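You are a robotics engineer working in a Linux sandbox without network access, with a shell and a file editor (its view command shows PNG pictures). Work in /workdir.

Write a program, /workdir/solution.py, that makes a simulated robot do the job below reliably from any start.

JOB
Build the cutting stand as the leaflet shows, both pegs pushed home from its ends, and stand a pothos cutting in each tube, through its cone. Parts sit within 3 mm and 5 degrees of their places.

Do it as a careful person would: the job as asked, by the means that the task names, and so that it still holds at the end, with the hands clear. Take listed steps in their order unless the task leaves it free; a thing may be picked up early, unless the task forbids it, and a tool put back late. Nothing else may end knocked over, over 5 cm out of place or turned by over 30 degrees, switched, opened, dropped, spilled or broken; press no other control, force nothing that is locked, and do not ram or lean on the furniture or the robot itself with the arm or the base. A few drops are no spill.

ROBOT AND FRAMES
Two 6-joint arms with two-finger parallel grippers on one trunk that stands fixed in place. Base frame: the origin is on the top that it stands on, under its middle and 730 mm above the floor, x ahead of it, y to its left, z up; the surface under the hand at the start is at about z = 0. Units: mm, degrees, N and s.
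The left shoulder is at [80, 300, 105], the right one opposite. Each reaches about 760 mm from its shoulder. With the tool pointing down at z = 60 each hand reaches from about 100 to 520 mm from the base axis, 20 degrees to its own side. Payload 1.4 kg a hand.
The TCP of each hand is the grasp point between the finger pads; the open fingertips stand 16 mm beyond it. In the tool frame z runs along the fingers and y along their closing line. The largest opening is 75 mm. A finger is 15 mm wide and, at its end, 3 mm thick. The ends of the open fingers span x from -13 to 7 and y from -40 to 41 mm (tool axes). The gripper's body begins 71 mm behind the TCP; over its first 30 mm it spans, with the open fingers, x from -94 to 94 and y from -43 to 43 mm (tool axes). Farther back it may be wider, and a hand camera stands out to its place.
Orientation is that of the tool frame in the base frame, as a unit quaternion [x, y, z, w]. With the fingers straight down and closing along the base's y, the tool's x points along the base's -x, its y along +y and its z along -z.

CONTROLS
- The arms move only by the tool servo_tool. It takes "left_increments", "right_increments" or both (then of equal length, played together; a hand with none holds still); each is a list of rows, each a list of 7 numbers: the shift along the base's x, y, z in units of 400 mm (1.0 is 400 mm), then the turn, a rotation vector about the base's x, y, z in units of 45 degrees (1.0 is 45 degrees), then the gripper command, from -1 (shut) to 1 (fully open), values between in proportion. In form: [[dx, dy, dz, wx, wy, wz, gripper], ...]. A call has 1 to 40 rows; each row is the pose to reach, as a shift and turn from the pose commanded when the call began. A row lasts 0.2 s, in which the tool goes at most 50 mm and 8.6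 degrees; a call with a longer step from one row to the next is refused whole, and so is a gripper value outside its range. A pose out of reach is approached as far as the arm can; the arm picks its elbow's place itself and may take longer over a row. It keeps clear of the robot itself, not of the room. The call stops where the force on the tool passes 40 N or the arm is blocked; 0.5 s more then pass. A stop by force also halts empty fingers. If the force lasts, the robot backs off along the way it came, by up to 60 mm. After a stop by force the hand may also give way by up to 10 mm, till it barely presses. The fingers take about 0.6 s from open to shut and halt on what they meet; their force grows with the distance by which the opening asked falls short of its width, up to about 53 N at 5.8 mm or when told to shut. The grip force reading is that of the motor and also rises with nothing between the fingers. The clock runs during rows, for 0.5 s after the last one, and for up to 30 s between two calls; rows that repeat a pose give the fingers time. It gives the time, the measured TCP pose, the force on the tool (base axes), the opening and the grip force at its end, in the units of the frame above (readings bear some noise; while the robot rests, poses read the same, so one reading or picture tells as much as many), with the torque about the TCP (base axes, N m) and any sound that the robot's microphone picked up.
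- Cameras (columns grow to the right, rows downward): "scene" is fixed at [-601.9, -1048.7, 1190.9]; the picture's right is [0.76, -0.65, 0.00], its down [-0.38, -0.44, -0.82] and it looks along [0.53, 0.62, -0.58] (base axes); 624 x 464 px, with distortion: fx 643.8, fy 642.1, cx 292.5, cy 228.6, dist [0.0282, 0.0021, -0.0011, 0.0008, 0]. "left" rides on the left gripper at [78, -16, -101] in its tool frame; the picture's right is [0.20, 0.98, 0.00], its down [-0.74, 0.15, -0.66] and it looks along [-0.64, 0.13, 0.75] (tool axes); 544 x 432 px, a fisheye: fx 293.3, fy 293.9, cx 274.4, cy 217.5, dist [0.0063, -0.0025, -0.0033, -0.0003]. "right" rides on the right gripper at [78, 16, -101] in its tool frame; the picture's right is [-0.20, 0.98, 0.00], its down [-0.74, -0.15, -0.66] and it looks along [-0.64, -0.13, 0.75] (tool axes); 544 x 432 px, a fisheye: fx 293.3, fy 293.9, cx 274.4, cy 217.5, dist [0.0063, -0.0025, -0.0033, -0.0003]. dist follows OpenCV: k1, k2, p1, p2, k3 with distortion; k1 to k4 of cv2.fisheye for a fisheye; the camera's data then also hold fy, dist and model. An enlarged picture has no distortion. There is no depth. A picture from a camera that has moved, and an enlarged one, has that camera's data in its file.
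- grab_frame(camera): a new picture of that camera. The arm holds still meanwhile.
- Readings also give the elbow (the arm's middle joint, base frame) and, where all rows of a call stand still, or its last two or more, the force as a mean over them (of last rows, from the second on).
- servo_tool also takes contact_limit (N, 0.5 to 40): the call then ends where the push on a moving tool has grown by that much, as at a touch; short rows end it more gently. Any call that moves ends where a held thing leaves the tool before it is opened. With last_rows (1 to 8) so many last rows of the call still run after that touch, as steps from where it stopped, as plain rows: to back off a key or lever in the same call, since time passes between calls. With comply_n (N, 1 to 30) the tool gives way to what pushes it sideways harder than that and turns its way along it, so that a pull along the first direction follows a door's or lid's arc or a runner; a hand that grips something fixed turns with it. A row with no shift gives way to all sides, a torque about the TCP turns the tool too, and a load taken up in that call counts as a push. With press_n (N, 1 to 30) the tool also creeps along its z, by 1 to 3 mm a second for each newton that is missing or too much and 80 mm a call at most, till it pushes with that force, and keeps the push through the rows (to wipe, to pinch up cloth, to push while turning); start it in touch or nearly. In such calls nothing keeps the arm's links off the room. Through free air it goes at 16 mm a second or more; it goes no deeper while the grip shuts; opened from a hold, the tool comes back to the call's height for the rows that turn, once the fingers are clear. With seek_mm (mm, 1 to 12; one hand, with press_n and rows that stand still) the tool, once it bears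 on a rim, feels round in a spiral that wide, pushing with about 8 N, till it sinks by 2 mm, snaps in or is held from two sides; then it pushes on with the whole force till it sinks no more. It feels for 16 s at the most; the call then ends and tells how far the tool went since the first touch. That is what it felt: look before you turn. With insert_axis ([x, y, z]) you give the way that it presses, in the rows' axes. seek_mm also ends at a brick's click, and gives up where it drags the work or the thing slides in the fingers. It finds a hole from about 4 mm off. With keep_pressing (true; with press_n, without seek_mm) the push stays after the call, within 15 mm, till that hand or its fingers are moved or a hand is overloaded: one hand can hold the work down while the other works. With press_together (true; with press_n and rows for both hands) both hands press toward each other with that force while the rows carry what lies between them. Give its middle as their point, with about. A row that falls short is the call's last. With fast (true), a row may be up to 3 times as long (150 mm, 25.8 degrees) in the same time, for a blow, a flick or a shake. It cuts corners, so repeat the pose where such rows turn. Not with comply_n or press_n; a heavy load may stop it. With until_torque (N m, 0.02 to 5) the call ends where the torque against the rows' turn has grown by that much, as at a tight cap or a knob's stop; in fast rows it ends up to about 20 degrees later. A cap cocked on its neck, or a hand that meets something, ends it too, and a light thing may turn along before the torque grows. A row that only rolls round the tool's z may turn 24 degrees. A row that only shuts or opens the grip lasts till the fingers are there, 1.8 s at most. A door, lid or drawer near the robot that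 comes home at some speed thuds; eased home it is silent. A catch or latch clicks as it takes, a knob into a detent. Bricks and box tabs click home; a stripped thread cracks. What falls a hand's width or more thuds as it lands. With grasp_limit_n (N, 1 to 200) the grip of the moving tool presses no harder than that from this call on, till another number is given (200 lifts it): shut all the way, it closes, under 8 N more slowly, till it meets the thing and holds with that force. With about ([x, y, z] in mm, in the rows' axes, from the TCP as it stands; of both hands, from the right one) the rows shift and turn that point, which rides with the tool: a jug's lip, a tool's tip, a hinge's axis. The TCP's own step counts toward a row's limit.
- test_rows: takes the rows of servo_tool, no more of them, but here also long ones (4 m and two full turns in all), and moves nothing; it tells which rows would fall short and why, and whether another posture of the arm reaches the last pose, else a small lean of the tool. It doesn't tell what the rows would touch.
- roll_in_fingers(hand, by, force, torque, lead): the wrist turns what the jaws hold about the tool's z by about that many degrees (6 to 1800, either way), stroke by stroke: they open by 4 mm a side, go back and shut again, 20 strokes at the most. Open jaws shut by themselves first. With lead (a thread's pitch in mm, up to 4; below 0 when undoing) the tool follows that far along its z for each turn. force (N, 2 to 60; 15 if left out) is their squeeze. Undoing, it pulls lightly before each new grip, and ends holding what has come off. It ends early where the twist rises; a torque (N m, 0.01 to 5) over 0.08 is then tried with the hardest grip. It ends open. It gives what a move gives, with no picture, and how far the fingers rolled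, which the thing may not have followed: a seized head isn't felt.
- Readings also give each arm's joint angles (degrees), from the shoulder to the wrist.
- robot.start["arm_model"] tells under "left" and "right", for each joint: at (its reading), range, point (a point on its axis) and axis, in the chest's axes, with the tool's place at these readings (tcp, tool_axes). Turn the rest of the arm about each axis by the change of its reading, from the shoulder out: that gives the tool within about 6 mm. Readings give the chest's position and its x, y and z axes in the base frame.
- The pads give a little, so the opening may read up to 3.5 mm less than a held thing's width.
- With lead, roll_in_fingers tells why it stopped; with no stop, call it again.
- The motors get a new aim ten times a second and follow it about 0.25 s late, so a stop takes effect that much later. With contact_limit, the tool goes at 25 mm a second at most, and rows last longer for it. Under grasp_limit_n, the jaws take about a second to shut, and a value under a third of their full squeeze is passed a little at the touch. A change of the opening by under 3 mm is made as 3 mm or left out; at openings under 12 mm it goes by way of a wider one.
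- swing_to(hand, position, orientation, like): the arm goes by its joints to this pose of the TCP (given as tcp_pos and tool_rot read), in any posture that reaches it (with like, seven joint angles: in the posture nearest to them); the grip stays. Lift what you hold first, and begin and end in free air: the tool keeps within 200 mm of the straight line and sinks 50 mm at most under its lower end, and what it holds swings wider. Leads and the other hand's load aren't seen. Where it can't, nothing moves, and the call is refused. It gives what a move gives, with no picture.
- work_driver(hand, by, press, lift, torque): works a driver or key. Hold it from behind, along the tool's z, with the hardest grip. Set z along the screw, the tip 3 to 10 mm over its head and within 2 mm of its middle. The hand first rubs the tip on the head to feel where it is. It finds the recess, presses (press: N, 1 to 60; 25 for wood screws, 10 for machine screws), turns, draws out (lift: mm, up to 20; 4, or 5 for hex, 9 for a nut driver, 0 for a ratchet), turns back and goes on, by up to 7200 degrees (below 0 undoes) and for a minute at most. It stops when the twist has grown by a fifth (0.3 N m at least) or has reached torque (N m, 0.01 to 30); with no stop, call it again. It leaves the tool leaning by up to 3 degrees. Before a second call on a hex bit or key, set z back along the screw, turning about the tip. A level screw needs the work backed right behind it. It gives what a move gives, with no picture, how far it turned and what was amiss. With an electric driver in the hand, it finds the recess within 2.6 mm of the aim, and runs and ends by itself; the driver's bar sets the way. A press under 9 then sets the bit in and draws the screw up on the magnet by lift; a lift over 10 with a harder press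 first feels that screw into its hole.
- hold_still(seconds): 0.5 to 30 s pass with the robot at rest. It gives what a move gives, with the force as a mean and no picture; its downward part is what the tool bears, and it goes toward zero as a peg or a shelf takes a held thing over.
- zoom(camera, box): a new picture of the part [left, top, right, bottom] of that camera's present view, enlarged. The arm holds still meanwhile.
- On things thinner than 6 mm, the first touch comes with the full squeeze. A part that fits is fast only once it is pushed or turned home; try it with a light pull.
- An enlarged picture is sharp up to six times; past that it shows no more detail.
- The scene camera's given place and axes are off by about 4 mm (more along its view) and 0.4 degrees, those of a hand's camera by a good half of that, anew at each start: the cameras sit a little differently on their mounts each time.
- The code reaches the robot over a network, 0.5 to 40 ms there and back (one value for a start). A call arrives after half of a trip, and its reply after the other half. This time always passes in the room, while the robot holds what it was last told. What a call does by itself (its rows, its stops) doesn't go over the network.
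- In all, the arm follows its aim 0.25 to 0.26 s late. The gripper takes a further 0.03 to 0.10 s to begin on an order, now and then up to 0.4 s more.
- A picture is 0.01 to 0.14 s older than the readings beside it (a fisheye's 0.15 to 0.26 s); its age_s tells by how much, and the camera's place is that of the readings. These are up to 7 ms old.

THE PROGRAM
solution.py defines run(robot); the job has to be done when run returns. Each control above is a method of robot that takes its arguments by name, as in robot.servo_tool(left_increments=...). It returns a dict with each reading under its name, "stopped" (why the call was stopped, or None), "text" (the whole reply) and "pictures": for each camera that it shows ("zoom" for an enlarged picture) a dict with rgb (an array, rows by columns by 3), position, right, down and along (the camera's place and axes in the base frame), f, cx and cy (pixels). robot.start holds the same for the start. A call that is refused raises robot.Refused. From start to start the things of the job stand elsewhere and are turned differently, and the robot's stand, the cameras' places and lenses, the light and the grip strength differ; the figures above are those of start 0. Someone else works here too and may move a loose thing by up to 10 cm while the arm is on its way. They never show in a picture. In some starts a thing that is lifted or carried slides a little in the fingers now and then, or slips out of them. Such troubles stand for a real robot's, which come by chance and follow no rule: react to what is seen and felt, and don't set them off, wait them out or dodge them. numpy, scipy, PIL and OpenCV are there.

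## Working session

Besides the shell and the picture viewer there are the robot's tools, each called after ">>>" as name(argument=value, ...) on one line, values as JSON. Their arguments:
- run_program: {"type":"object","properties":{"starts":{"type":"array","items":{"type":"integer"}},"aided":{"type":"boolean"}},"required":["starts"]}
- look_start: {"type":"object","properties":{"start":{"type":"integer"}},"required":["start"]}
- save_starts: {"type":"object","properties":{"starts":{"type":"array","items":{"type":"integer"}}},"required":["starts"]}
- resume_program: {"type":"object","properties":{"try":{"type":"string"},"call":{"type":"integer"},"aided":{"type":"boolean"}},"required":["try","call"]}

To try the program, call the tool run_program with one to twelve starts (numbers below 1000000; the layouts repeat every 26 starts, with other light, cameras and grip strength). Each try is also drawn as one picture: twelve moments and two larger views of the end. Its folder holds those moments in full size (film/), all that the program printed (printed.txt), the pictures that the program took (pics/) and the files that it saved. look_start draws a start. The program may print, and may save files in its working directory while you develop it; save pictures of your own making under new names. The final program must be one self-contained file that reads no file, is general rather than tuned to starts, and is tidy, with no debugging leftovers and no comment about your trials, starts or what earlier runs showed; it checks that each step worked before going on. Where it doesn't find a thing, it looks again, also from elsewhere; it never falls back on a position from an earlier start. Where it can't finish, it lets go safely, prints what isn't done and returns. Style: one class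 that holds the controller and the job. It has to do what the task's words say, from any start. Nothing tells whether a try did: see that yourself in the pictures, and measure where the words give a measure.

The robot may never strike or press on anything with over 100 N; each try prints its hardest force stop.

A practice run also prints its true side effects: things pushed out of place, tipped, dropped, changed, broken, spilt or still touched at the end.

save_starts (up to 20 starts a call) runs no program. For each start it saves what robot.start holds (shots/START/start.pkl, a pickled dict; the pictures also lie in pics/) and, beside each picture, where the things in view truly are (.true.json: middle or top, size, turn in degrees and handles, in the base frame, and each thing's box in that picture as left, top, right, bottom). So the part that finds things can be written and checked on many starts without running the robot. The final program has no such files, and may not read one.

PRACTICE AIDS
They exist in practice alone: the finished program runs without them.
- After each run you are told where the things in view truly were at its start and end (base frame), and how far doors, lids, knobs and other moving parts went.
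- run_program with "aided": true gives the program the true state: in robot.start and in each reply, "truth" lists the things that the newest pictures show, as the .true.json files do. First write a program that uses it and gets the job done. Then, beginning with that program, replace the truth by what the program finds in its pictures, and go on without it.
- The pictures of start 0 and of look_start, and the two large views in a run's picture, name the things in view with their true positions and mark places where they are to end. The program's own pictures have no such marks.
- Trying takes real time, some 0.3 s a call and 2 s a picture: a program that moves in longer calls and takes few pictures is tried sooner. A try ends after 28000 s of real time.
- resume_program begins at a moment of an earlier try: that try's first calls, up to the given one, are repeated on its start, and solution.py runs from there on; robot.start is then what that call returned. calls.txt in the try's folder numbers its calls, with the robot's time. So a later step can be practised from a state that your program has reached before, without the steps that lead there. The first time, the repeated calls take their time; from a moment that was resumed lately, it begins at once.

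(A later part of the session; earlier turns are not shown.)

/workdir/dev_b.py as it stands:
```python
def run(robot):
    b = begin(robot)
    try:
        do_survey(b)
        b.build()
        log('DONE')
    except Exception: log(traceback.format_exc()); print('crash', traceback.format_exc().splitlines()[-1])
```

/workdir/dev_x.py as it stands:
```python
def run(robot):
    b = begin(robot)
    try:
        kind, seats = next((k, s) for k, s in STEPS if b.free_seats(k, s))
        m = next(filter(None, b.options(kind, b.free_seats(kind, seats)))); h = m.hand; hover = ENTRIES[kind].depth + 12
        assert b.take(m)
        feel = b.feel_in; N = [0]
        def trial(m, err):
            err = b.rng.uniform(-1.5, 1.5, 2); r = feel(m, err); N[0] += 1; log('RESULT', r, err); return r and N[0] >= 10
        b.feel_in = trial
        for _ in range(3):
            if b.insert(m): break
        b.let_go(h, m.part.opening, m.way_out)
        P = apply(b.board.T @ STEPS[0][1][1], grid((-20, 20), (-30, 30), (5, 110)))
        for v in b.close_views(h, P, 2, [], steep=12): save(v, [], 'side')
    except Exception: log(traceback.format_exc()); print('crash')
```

View /workdir/tmp/o.png

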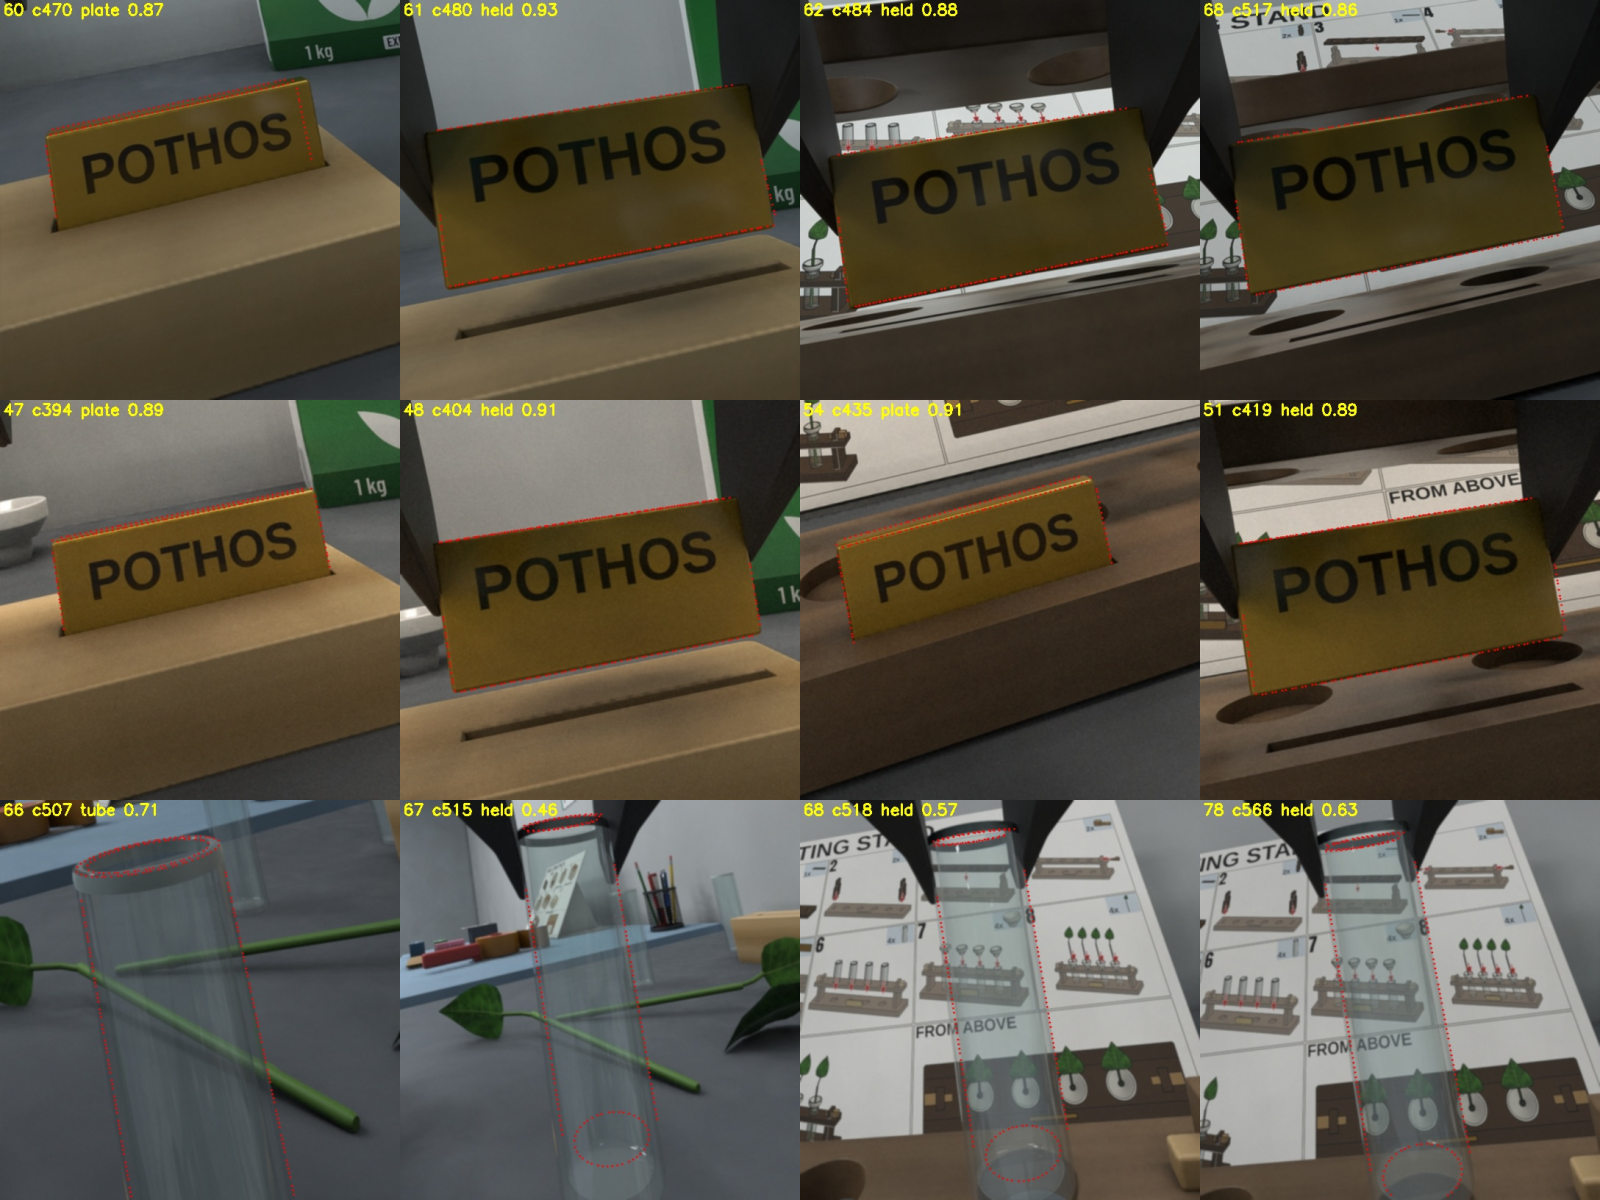

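```bash
cd /workdir
grep -n "zoom" runs/023_start2/calls.txt | sed -n '1,2p;150,152p'; cat runs/023_start2/pics/$(ls runs/023_start2/pics | grep zoom.json | tail -1); ls runs/023_start2/pics | grep zoom.png | tail -32 | tr '\n' ' '; grep -E "locate tube|take === tube" runs/023_start[279]/log.txt | grep -v "tube 6" | cut -c1-150 | head -30
```

```text
5:5 11.2 s zoom
6:6 11.2 s zoom
666:666 1504.9 s zoom
674:674 1522.1 s zoom
675:675 1522.3 s zoom
{"position": [274.3, -148.6, 209.2], "right": [-0.4012, 0.904, 0.148], "down": [0.2934, -0.0262, 0.9556], "along": [0.8677, 0.4267, -0.2547], "f": 157.8, "cx": 338.2, "cy": 338.2, "age_s": 0.204}569_zoom.png 570_zoom.png 576_zoom.png 584_zoom.png 587_zoom.png 588_zoom.png 607_zoom.png 608_zoom.png 624_zoom.png 625_zoom.png 631_zoom.png 640_zoom.png 643_zoom.png 644_zoom.png 654_zoom.png 655_zoom.png 667_zoom.png 668_zoom.png 673_zoom.png 681_zoom.png 684_zoom.png 685_zoom.png 695_zoom.png 696_zoom.png 705_zoom.png 706_zoom.png 714_zoom.png 715_zoom.png 724_zoom.png 725_zoom.png 733_zoom.png 734_zoom.png runs/023_start2/log.txt:[411 894s] locate tube 1 pic 49 share 0.75 n 214 moved [ 0.3  0.1  0.1  0.  -0.1 -0. ] (170.5,-111.8,0.2 yaw -0.0 tilt 0.1)
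runs/023_start2/log.txt:[419 907s] take === tube17 True
runs/023_start2/log.txt:[444 995s] locate tube 1 pic 54 share 0.77 n 189 moved [-0.1  0.3  0.3  0.2 -0.6 -0. ] (364.5,-180.3,18.2 yaw -61.5 tilt 0.1)
runs/023_start2/log.txt:[450 1004s] locate tube 1 pic 55 share 0.74 n 206 moved [-0.3  0.4  0.2  0.1  0.2 -0. ] (477.3,-30.9,0.4 yaw 0.0 tilt 0.1)
runs/023_start2/log.txt:[458 1019s] take === tube16 True
runs/023_start2/log.txt:[480 1091s] locate tube 1 pic 60 share 0.82 n 141 moved [ 0.3 -0.4 -0.4 -0.   0.  -0. ] (365.9,-110.8,17.8 yaw 29.0 tilt 0.2)
runs/023_start2/log.txt:[485 1099s] locate tube 1 pic 61 share 0.85 n 258 moved [-0.7  0.6  0.7  0.1  0.1 -0. ] (197.0,174.1,0.9 yaw 0.0 tilt 0.2)
runs/023_start2/log.txt:[492 1109s] take === tube19 True
runs/023_start2/log.txt:[516 1196s] locate tube 1 pic 66 share 0.69 n 152 moved [ 3.2 -0.4 -0.6  0.1 -0.2 -0. ] (368.5,-37.4,17.5 yaw 44.4 tilt 0.1)
runs/023_start2/log.txt:[522 1204s] locate tube 1 pic 67 share 0.77 n 233 moved [-1.1  1.7  0.5  0.1  0.   0. ] (452.0,529.5,0.3 yaw 0.0 tilt 0.1)
runs/023_start2/log.txt:[529 1215s] take === tube18 True
runs/023_start2/log.txt:[569 1371s] locate tube 1 pic 74 share 0.84 n 187 moved [ 2.2 -0.5  0.1 -0.  -0.5  0. ] (367.2,34.8,17.6 yaw -46.0 tilt 0.1)
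runs/023_start7/log.txt:[440 1039s] locate tube 1 pic 55 share 0.77 n 240 moved [ 1.7  2.7  0.4  0.2 -0.1 -0. ] (147.0,98.7,0.4 yaw -0.0 tilt 0.2)
runs/023_start7/log.txt:[449 1055s] take === tube16 True
runs/023_start7/log.txt:[472 1134s] locate tube 1 pic 60 share 0.47 n 109 moved [-3.1 -0.2 -0.1  0.3 -0.2  0. ] (402.7,-56.7,20.1 yaw 30.3 tilt 0.4)
runs/023_start7/log.txt:[478 1147s] locate tube 1 pic 61 share 0.71 n 220 moved [-0.3  1.7  0.2  0.1 -0.1  0. ] (577.7,305.8,0.2 yaw 0.0 tilt 0.1)
runs/023_start7/log.txt:[486 1160s] take === tube17 True
runs/023_start7/log.txt:[510 1249s] locate tube 1 pic 66 share 0.77 n 174 moved [ 2.8 -1.6  0.1 -0.1 -0.6 -0. ] (405.5,17.2,18.0 yaw -44.9 tilt 0.2)
runs/023_start7/log.txt:[515 1260s] locate tube 1 pic 67 share 0.80 n 249 moved [-1.1  0.3 -0.2  0.1  0.2  0. ] (316.5,472.0,0.1 yaw 0.0 tilt 0.2)
runs/023_start7/log.txt:[523 1274s] take === tube18 True
runs/023_start7/log.txt:[545 1357s] locate tube 1 pic 72 share 0.69 n 153 moved [ 2.7 -0.1  0.4  0.2 -1.1 -0. ] (406.1,88.7,18.4 yaw -29.8 tilt 1.0)
runs/023_start7/log.txt:[550 1368s] locate tube 1 pic 73 share 0.79 n 243 moved [-1.  -0.7  0.3  0.   0.1  0. ] (199.8,533.0,0.5 yaw 0.0 tilt 0.1)
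runs/023_start7/log.txt:[558 1382s] take === tube19 True
runs/023_start7/log.txt:[580 1473s] locate tube 1 pic 78 share 0.76 n 169 moved [ 1.5 -0.6 -0.1 -0.3 -0.   0. ] (404.9,161.2,17.8 yaw -14.6 tilt 0.0)
runs/023_start9/log.txt:[540 1231s] locate tube 1 pic 72 share 0.60 n 184 moved [ 0.3 -1.  -0.5 -0.   0.  -0. ] (412.0,222.5,-0.4 yaw -0.0 tilt 0.0)
runs/023_start9/log.txt:[548 1246s] take === tube17 True
runs/023_start9/log.txt:[571 1332s] locate tube 1 pic 77 share 0.73 n 167 moved [ 0.7  0.2 -0.7 -1.   3.   0. ] (401.4,-92.9,18.9 yaw -51.6 tilt 3.7)
runs/023_start9/log.txt:[576 1339s] locate tube 1 pic 78 share 0.72 n 219 moved [ 1.7 -0.6 -0.8 -0.1 -0.1  0. ] (429.1,341.7,-0.6 yaw 0.0 tilt 0.1)
runs/023_start9/log.txt:[586 1357s] take === tube19 True
runs/023_start9/log.txt:[608 1441s] locate tube 1 pic 83 share 0.85 n 197 moved [ 1.1 -2.2 -0.5 -0.   1.4 -0. ] (411.0,-21.7,18.3 yaw -36.8 tilt 1.9)
```

```bash
cd /workdir; ls; wc -l core.py dev.py dev_b.py dev_x.py
```

```text
__pycache__
core.py
dev.py
dev_b.py
dev_collect.py
dev_probe.py
dev_s.py
dev_x.py
lib.py
mk.sh
pics
runs
sheet.py
shots
solution.py
start0
state
tmp
vis.py
 1748 core.py
   99 dev.py
    7 dev_b.py
   16 dev_x.py
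 1870 total
```

```bash
cd /workdir; sed -n 1,420p core.py
```

```text
"""Builds the cutting stand of the leaflet and stands a pothos cutting in each tube.

Lengths are in mm, angles in degrees, poses are 4 x 4 matrices in the base frame.
"""
from types import SimpleNamespace as Record

import cv2
import numpy as np
from scipy.spatial.transform import Rotation

# ---------------------------------------------------------------- poses


def shift(x=0.0, y=0.0, z=0.0):
    x, y, z = np.broadcast_arrays(x, y, z)
    T = np.tile(np.eye(4), x.shape + (1, 1))
    T[..., 0, 3], T[..., 1, 3], T[..., 2, 3] = x, y, z
    return T


def turn(axis, angle):
    a = np.radians(angle)
    i, j = {'x': (1, 2), 'y': (2, 0), 'z': (0, 1)}[axis]
    T = np.tile(np.eye(4), np.shape(a) + (1, 1))
    T[..., i, i] = T[..., j, j] = np.cos(a)
    T[..., j, i] = np.sin(a)
    T[..., i, j] = -np.sin(a)
    return T


def flat(x, y, yaw=0.0):
    return shift(x, y) @ turn('z', yaw)


def yaw_of(T):
    return np.degrees(np.arctan2(T[..., 1, 0], T[..., 0, 0]))


def inverse(T):
    out = T.copy()
    out[..., :3, :3] = np.swapaxes(T[..., :3, :3], -1, -2)
    out[..., :3, 3:] = -out[..., :3, :3] @ T[..., :3, 3:]
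    return out


def apply(T, points):
    points = np.asarray(points, float)
    if points.ndim == 1:
        return T[..., :3, :3] @ points + T[..., :3, 3]
    return points @ np.swapaxes(T[..., :3, :3], -1, -2) + T[..., None, :3, 3]


def twist(d):
    """The pose for a shift and a rotation vector."""
    d = np.asarray(d, float)
    T = shift(d[..., 0], d[..., 1], d[..., 2])
    T[..., :3, :3] = Rotation.from_rotvec(np.radians(d[..., 3:])).as_matrix()
    return T


def untwist(T):
    return np.concatenate([T[..., :3, 3], np.degrees(Rotation.from_matrix(T[..., :3, :3]).as_rotvec())], -1)


def axes(x, y, z, origin=(0, 0, 0)):
    u, _, v = np.linalg.svd(np.array([x, y, z], float).T)
    T = shift(*origin)
    T[:3, :3] = u @ v
    return T


def norm(v):
    return np.linalg.norm(v, axis=-1)


def unit(v):
    return v / np.maximum(norm(v), 1e-9)[..., None]


def grid(*ranges):
    return np.stack(np.meshgrid(*ranges, indexing='ij'), -1).reshape(-1, len(ranges))


def span(limit, step):
    return np.arange(-int(limit / step), int(limit / step) + 1) * float(step)


# ---------------------------------------------------------------- solids


def box(centre, size, rounding=0.0):
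    """A box whose upright edges may be rounded, as far as a cylinder."""
    return Record(T=shift(*centre), half=np.array(size, float) / 2, rounding=rounding)


def drum(z0, z1, radius):
    return box((0, 0, (z0 + z1) / 2), (2 * radius, 2 * radius, z1 - z0), radius)


def rod(a, b, radius):
    a, b = np.array(a, float), np.array(b, float)
    z = unit(b - a)
    x = unit(np.cross(z, np.eye(3)[np.argmin(abs(z))]))
    return moved([drum(0, norm(b - a), radius)], axes(x, np.cross(z, x), z, a))[0]


def moved(solids, T, grow=0.0):
    return [Record(T=T @ s.T, half=s.half + grow, rounding=max(s.rounding + grow, 0) if s.rounding else 0) for s in solids]


def corners(solids):
    return np.vstack([apply(s.T, grid((-1, 1), (-1, 1), (-1, 1)) * s.half) for s in solids])


def distance(solid, points):
    p = abs((points - solid.T[:3, 3]) @ solid.T[:3, :3]) - solid.half
    x, y, z = p[:, 0] + solid.rounding, p[:, 1] + solid.rounding, p[:, 2]
    side = np.hypot(np.maximum(x, 0), np.maximum(y, 0)) + np.minimum(np.maximum(x, y), 0) - solid.rounding
    return np.hypot(np.maximum(side, 0), np.maximum(z, 0)) + np.minimum(np.maximum(side, z), 0)


def balls(solids, step, margin=0.0):
    """Spheres (x, y, z, radius) that fill solids."""
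    out = []
    for s in solids:
        r = min(s.half.min(), step)
        p = grid(*[np.linspace(r - h, h - r, int(np.ceil(2 * (h - r) / (1.5 * step) - 1e-6)) + 1) for h in s.half])
        if s.rounding > r:
            core = np.clip(p[:, :2], s.rounding - s.half[:2], s.half[:2] - s.rounding)
            p[:, :2] = core + unit(p[:, :2] - core) * np.minimum(norm(p[:, :2] - core), s.rounding - r)[:, None]
        out.append(np.c_[apply(s.T, p), np.full(len(p), r + margin)])
    return np.vstack(out)


def free_share(eye, points, solids):
    """The share of the way from the eye to each point that lies before the first solid."""
    out = np.ones(len(points))
    for s in solids:
        e = (eye - s.T[:3, 3]) @ s.T[:3, :3]
        d = (points - eye) @ s.T[:3, :3] + 1e-9
        a, b = (-s.half - e) / d, (s.half - e) / d
        near, far = np.minimum(a, b).max(1), np.maximum(a, b).min(1)
        if s.rounding >= s.half[:2].max():
            dd, de = (d[:, :2] ** 2).sum(1), d[:, :2] @ e[:2]
            root = np.sqrt(np.maximum(de ** 2 - dd * (e[:2] @ e[:2] - s.rounding ** 2), 0))
            near, far = np.maximum(near, (-de - root) / dd), np.minimum(far, (root - de) / dd)
        out = np.where((near < far) & (far > 0), np.minimum(out, near), out)
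    return out


def hidden(eye, points, solids):
    return free_share(eye, points, solids) < 1


# ---------------------------------------------------------------- the arms

SIDE = {'left': 1, 'right': -1}
OTHER = {'left': 'right', 'right': 'left'}
LOW = np.array([-148, -88, 2, -88, -88, -118.0])
HIGH = np.array([148, 118, 175, 88, 88, 118.0])
FULL_OPENING = 75.0
FINGER = np.array([(16, -8), (8, -15), (-6, -29), (-20, -44), (-32, -59), (-48, -95), (-60, -95)], float)
LINKS = [
    [drum(-105, 0, 42), box((15, 0, 0), (80, 76, 76))],
    [drum(55, 230, 36), box((-15, 0, 255), (125, 96, 130))],
    [box((-52, 0, 125), (70, 56, 190)), box((-60, 0, 245), (66, 72, 66))],
    [box((-66, 0, 74), (72, 66, 70)), box((0, 0, 30), (64, 64, 30))],
]
POLE = [drum(0, 45, 54), rod((0, 0, 40), (-8, 0, 110), 36), rod((0, 0, 90), (-130, 0, 800), 26)]

WALL = [box((200, 0, 400), (400, 3000, 800))]

# What calibration finds for an arm: joint zeros, the camera on its mount, the foot, sag per N m, play.
ZEROS, MOUNT, FOOT, SAG, PLAY = slice(0, 6), slice(6, 12), slice(12, 18), slice(18, 22), 22
ERROR_MEAN = np.r_[np.zeros(18), 0.065, 0.1, 0.45, 1.25, 0.14]
ERROR_SPREAD = np.r_[1, 1, 1, 1.5, 1.5, 4, 2.5, 2.5, 2.5, 0.25, 0.25, 0.25, 0.7, 0.7, 0.7, 0.6, 0.6, 1e-3, 0.03, 0.08, 0.15, 0.4, 0.03]

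# The joints stick within about this many degrees of their aim; a fading shake of the aim centres them on it.
FRICTION = np.array([0.5, 0.75, 0.85, 0.75, 0.6, 0.5])
SHAKE = FRICTION * (1, -1, 1, -1, 1, 1)
FADING, GENTLE = np.r_[np.linspace(3, 0.8, 16), 0], np.r_[np.full(10, 1.5), 1.2, 0.8, 0]
# Degrees that each joint gives way per N m.
GIVE = np.array([0.72, 0.78, 0.82, 6.2, 7.0, 5.7])


def frames(foot, a):
    """The frames of the turret, upper arm, forearm, wrist and tool for joint angles a."""
    turret = foot @ shift(z=105) @ turn('z', a[..., 0])
    upper = turret @ shift(x=20) @ turn('y', a[..., 1])
    fore = upper @ shift(z=264) @ turn('y', a[..., 2])
    wrist = fore @ shift(-60, 0, 245) @ turn('y', a[..., 3])
    tool = wrist @ shift(z=74) @ turn('x', a[..., 4]) @ turn('z', a[..., 5]) @ shift(44, 0, 166.3)
    return turret, upper, fore, wrist, tool


def joints_for(foot, T):
    """The joint angles for tool poses; not a number beyond reach."""
    T = inverse(foot) @ T
    w = apply(T, (-44, 0, -166.3))
    yaw = np.degrees(np.arctan2(w[..., 1], w[..., 0]))
    M = turn('z', -yaw) @ T
    pitch = np.arctan2(M[..., 0, 2], M[..., 2, 2]) % (2 * np.pi)
    out, up = norm(w[..., :2]) - 20 - 74 * np.sin(pitch), w[..., 2] - 105 - 74 * np.cos(pitch)
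    fore = np.hypot(245, 60)
    cosine = (out ** 2 + up ** 2 - 264 ** 2 - fore ** 2) / (2 * 264 * fore)
    bend = np.arccos(np.where(abs(cosine) <= 1, cosine, np.nan))
    shoulder = np.arctan2(out, up) - np.arctan2(fore * np.sin(bend), 264 + fore * np.cos(bend))
    elbow = bend + np.arctan2(60, 245)
    return np.degrees(np.stack([np.radians(yaw), shoulder, elbow, pitch - shoulder - elbow,
                                -np.arcsin(np.clip(M[..., 1, 2], -1, 1)), np.arctan2(M[..., 1, 0], M[..., 1, 1])], -1))


def gravity_torques(a, payload=0.0):
    """N m on the shoulder, the elbow and the two wrist joints."""
    _, upper, fore, wrist, tool = frames(np.eye(4), a)
    masses = [(1.24, apply(upper, (0, 0, 132))), (0.85, apply(fore, (-30, 0, 122))), (0.46, apply(wrist, (-50, 0, 64))),
              (0.55, apply(tool, (-40, 0, -90))), (payload, tool[..., :3, 3])]
    hinges = [(f[..., :3, 3], f[..., :3, 1]) for f in (upper, fore, wrist)] + [(apply(wrist, (0, 0, 74)), wrist[..., :3, 0])]
    return np.stack([sum(0.00981 * m * ((c - p)[..., 0] * axis[..., 1] - (c - p)[..., 1] * axis[..., 0]) for m, c in masses[j:])
                     for j, (p, axis) in enumerate(hinges)], -1)


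def joint_errors(errors, a, payload=0.0):
    """How far the links stand from what the motors read, without the play."""
    out = np.zeros(np.shape(a)) + errors[ZEROS]
    out[..., 1:5] += errors[SAG] * gravity_torques(a, payload)
    return out


def finger_thickness(z):
    return 3 + 0.35 * (16 - z)


def hand_solids(hand, opening, camera=True):
    out = [box((-43, 0, -73), (104, 88, 26)), moved([drum(-197, -85, 30)], shift(x=-44))[0], box((-85, 0, -98), (22, 34, 26))]
    for side in (-1, 1):
        out.append(box((-43, side * (opening / 2 + 14), -60), (104, 30, 24)))
        for (z0, _), (z1, back) in zip(FINGER[:-2], FINGER[1:-1]):
            t = finger_thickness(z1)
            out.append(box(((back + 7) / 2, side * (opening + t) / 2, (z0 + z1) / 2), (7 - back, t, z0 - z1)))
    if camera:
        out += [box((83, -17 * SIDE[hand], -107), (30, 30, 30)), rod((-20, 0, -120), (80, -16 * SIDE[hand], -108), 7)]
    return out


def hand_balls(hand, opening):
    solids = hand_solids(hand, opening)
    out = [balls(solids[:3] + solids[-2:], 16, 4), balls([solids[3], solids[9]], 13, 2)]
    for z in (16, 10, 3, -5, -14, -24, -35, -47):
        back = np.interp(-z, -FINGER[:, 0], FINGER[:, 1])
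        x = np.linspace(back, 7, int((7 - back) / 14) + 2)
        y = opening / 2 + finger_thickness(z)
        out.append(grid(x, (-y, -opening / 2, opening / 2, y), (z,), (0,)))
    return np.vstack(out)


def parked(hand):
    return np.array([25 * SIDE[hand], -25, 78, 72, 0, 0.0])


LINK_BALLS = [balls(link, 36, 9) for link in LINKS]

# ---------------------------------------------------------------- shapes
# A shape has sharp edges (points with tangents), round walls (a pose, and z0, r0, z1, r1 along its axis) and solids.


def line(a, b, trim=0.8):
    a, b = np.array(a, float), np.array(b, float)
    s = np.arange(trim, norm(b - a) - trim + 1e-6, 0.7)
    return np.c_[a + s[:, None] * unit(b - a), np.tile(unit(b - a), (len(s), 1))]


def loop(points, trim=0.8):
    return np.vstack([line(a, b, trim) for a, b in zip(points, points[1:] + points[:1])])


def rectangle(x, y, z, length, width, trim=0.8):
    return loop([(x + i * length / 2, y + j * width / 2, z) for i, j in ((-1, -1), (1, -1), (1, 1), (-1, 1))], trim)


def circle(x, y, z, radius):
    t = np.linspace(0, 2 * np.pi, int(9 * radius), endpoint=False)
    return np.c_[x + radius * np.cos(t), y + radius * np.sin(t), z + 0 * t, -np.sin(t), np.cos(t), 0 * t]


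def cuboid(solid, trim=1.5):
    """The twelve edges of a box."""
    out = []
    for k, along in enumerate(np.eye(3)):
        for p in grid(*[(0,) if j == k else (-1, 1) for j in range(3)]):
            out.append(line(apply(solid.T, (p - along) * solid.half), apply(solid.T, (p + along) * solid.half), trim))
    return np.vstack(out)


def shape(edges, solids, walls=(), level=None, tint=None, yaws=(0,), clear=False):
    """Level, tint and yaws tell how to find it from above: the height of its outline and its contrast to the table."""
    return Record(edges=np.vstack(edges), solids=solids, walls=[(np.eye(4), wall) for wall in walls],
                  level=level, tint=tint, yaws=yaws, opaque=[] if clear else solids)


def moved_edges(edges, T):
    return np.c_[apply(T, edges[:, :3]), edges[:, 3:] @ T[:3, :3].T]


def joined(members):
    """One shape of several, each with its pose."""
    out = shape([moved_edges(form.edges, T) for form, T in members], [s for form, T in members for s in moved(form.solids, T)], yaws=CROSSWISE)
    out.walls = [(T @ W, wall) for form, T in members for W, wall in form.walls]
    out.opaque = [s for form, T in members for s in moved(form.opaque, T)]
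    return out


def upright_shape():
    body, top, foot = box((0, 0, 47), (13.7, 53.5, 59.8)), box((0, 0, 94.5), (13.7, 29.3, 36.6)), box((0, 0, 9), (13.7, 29.3, 17.6))
    edges = np.vstack([cuboid(body), cuboid(top), cuboid(foot)])
    seam = (abs(abs(edges[:, 2] - 47) - 30) < 1.5) & (abs(edges[:, 1]) < 17) & (abs(edges[:, 5]) < 0.5)
    holes = [loop([(x, -5.6, 92.3), (x, 5.6, 92.3), (x, 5.6, 103.4), (x, -5.6, 103.4)]) for x in (-6.85, 6.85)]
    return shape([edges[~seam]] + holes, [body, top, foot], level=113, tint=WALNUT, yaws=np.arange(0, 180, 10))


def block_shape(size, tint, yaws, trim=4):
    solid = box((0, 0, size[2] / 2), size)
    return shape([cuboid(solid, trim)], [solid], level=size[2], tint=tint, yaws=yaws)


MORTISES = (-172, 172)
HOLES = (-108, -36, 36, 108)
SLOT_Y = -35
WALNUT, PINE, WHITE, GREEN = (0, 0.5, 0), (0.25, 0.6, 0), (0.6, 0, 0), (0, 0, 0.4)
CROSSWISE = np.arange(-150, -29, 3)
PEG = [box((-13.7, 0, 8.5), (18.4, 15.45, 16.3)), box((9.1, 0, 5.1), (27.2, 9.85, 8.4))]
LEAFLET = moved([box((0, 0, 150), (420, 2, 300))], shift(z=5) @ turn('x', -30))
STEM = 160
LEAF = shift(0, 17, 182) @ turn('x', -40)
CUTTING_OUTLINE = np.vstack([(0, 0, 0), (0, 0, STEM), apply(LEAF, [
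    (0, 0, 0), (16, 0, 4), (23, 0, 18), (18, 0, 36), (0, 0, 62), (-18, 0, 36), (-23, 0, 18), (-16, 0, 4), (0, 0, 0)])])

SHAPES = {
    'board': shape([rectangle(0, 0, 24, 399.9, 96, 5), rectangle(0, SLOT_Y, 24, 70.8, 5.7)]
                   + [rectangle(x, 0, 24, 14.55, 30.55) for x in MORTISES] + [circle(x, 0, 24, 15.6) for x in HOLES],
                   [box((0, 0, 12), (400, 96, 24))], level=24, tint=WALNUT, yaws=np.arange(-130, -49, 1.5)),
    'rail': shape([rectangle(0, 0, 15, 399.9, 53.85, 5)]
                  + [rectangle(x, 0, 15, 14.95, 30.95) for x in MORTISES] + [circle(x, 0, 15, 15.9) for x in HOLES],
                  [box((0, 0, 7.5), (400, 54, 15))], level=15, tint=WALNUT, yaws=np.arange(-180, 0, 1.5)),
    'upright': upright_shape(),
    'peg': shape([cuboid(s, 2) for s in PEG], PEG, level=9.3, tint=PINE, yaws=np.arange(0, 360, 10)),
    'plate': block_shape((69.6, 4.5, 32), PINE, CROSSWISE, 1.5),
    'tube': shape([circle(0, 0, 105, 15.05), circle(0, 0, 105, 12.8), circle(0, 0, 4.7, 11.76)], [drum(0, 105, 15)],
                  [(8, 15, 100, 15)], level=105, clear=True),
    'cone': shape([circle(0, 0, 30, 21.95), circle(0, 0, 30, 18.9), circle(0, 0, 21.6, 22)],
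                  [drum(21.6, 30, 21.9), drum(13, 21.6, 15), drum(0, 13, 11)], [(21.6, 22, 30, 21.95)], level=30, tint=WHITE),
    'cutting': shape([circle(0, 0, 0, 2.7)], [drum(0, STEM, 2.7), rod((0, 0, STEM), LEAF[:3, 3], 2.5)]
                     + moved([box((0, 0, 22), (44, 8, 40)), box((0, 0, 50), (20, 8, 20))], LEAF), [(0, 2.7, STEM, 2.7)]),
    'rack': block_shape((210, 64, 24), PINE, CROSSWISE),
    'block': block_shape((232, 52, 46), PINE, CROSSWISE),
    'carton': block_shape((122, 58, 186), GREEN, np.arange(-125, -54, 3)),
    'leaflet': shape([cuboid(LEAFLET[0])], LEAFLET + [box((0, 76, 1), (420, 152, 2)), box((0, 110, 65), (420, 76, 130))],
                     level=5, tint=WHITE, yaws=np.arange(-114, -65, 1.5)),
}

# ---------------------------------------------------------------- the job


def part(anchors, yaws, leans, depths, width, opening, symmetry=1, lift=25, force=200, closed=0, roll=0):
    """The ways to grip a part, as tool poses in its frame. An anchor (x, z, cost) is the point between the pads.

    Lift is how far the part is raised when taken, closed the opening that is asked for to hold it.
    """
    rows = grid(np.arange(len(anchors)), yaws, leans, depths)
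    x, z, cost = np.array(anchors, float)[rows[:, 0].astype(int)].T
    grips = shift(x, 0, z) @ turn('y', roll) @ turn('z', rows[:, 1]) @ turn('y', 180 - rows[:, 2]) @ shift(z=-rows[:, 3])
    return Record(grips=grips, cost=cost + rows[:, 3] / 8, width=width, opening=opening, force=force, closed=closed,
                  symmetry=turn('z', np.arange(0, 360, 360 / symmetry)), lift=lift)


PARTS = {
    'upright': part([(0, 66, 0), (0, 84, 0.4), (0, 100, 1)], (90,), np.arange(-80, 81, 10), (0,), 14, 36, 2, lift=35),
    'rail': part([(0, 8, 0), (-35, 8, 1), (35, 8, 1), (-70, 8, 3), (70, 8, 3)], (0,), np.arange(-60, 61, 6), (6, 9, 12), 54, 75, 2),
    'peg': part([(-14, 9, 0)], (0, 180), np.arange(-70, 71, 7), (7, 9.5, 12), 16, 32),
    'plate': part([(0, 25, 0)], (90,), np.arange(30, 81, 5), (4, 7, 10), 70, 75, lift=28),
    'tube': part([(0, 98, 0)], (0,), np.arange(-70, 81, 10), (1, 5), 30, 52, 24, force=25),
    'cone': part([(0, 26, 0)], (0,), np.arange(-70, 81, 10), (0, 6), 44, 64, 24, force=25),
    'cutting': part([(0, 142, 0), (0, 128, 0.6), (0, 112, 2), (0, 85, 3), (0, 55, 4)], np.arange(0, 360, 15),
                    np.r_[-120:-59:15, 45:136:15], (4, 8, 11), 5.4, 22, lift=30, closed=4.5),
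}
# Grips that serve only to get a part out of a tight spot.
SPARE_GRIPS = {
    'peg': [part([(-14, 9, 0)], (0, 180), np.arange(-70, 71, 7), (9.5, 12), 16, 24),
            part([(6, 6, 0), (14, 6, 0.5)], (0, 180), np.arange(-70, 71, 7), (10, 12.5), 10, 20),
            part([(0, 6, 0)], (90, 270), np.arange(-70, 71, 7), (10, 12.5), 46, 58)],
    'tube': [part([(0, 98, 0), (0, 70, 0)], (0,), np.arange(-90, 91, 10), (1, 9), 30, 42, 24, force=25)],
    'cone': [part([(0, 26, 0)], (0,), np.arange(-80, 81, 10), (3, 10), 44, 54, 24, force=25)],
    'cutting': [part([(0, z, abs(z - 130) / 30) for z in range(20, 160, 15)], np.arange(0, 360, 15), (-120, -90, -60, 60, 90, 120),
                     (8, 12), 5.4, 15, lift=30, closed=4.5)],
}
# One finger behind a peg's head and the other behind its tenon squeeze the peg home.
SQUEEZE = part([(-14, 9.5, 0), (-14, 11, 0.5), (-14, 12.5, 1)], (90, 270), np.arange(-42, 43, 6), (16,), 32, 70, roll=-6)


def entry(depth, last, push, foot=((0, 0, 0),), tilt=(0, 0), offset=(0, 0), frame=np.eye(4)):
    """How a part goes into its seat: how deep, how far short of it the hand aims at last, and which points go first.

    A tight fit is begun tilted and offset, so that one corner dips in, and then slid against the sides of the seat.
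    The z of the frame is the way out.
    """
    return Record(depth=depth, last=last, push=push, foot=np.array(foot, float), tilt=np.array(tilt, float), offset=offset, frame=frame)


ENTRIES = {
    'upright': entry(15, 0, 2.5, tilt=(3, 3.5), offset=(2.5, 3.5)),
    'rail': entry(36, 0, 4.5, [(x, 0, 0) for x in MORTISES], tilt=(0, -3.5), offset=(2.5, 3.5)),
    'peg': entry(27, 16, 1.2, [(22, 0, 4)], tilt=(5, 0), offset=(2, 0), frame=axes((0, 1, 0), (0, 0, -1), (-1, 0, 0), (22, 0, 4))),
    'plate': entry(12, 0, 2.5, tilt=(7, 2.5), offset=(1.5, 3.5), frame=turn('z', 90)),
    'tube': entry(83, 0, 1.2),
    'cone': entry(14, 0, 1),
    'cutting': entry(122, 2, 0.2),
}
HOVER = 48
WEIGHTS = {'rail': 0.18, 'upright': 0.04, 'plate': 0.09, 'tube': 0.05}
ANY_YAW = turn('z', np.arange(0, 360, 15))
```

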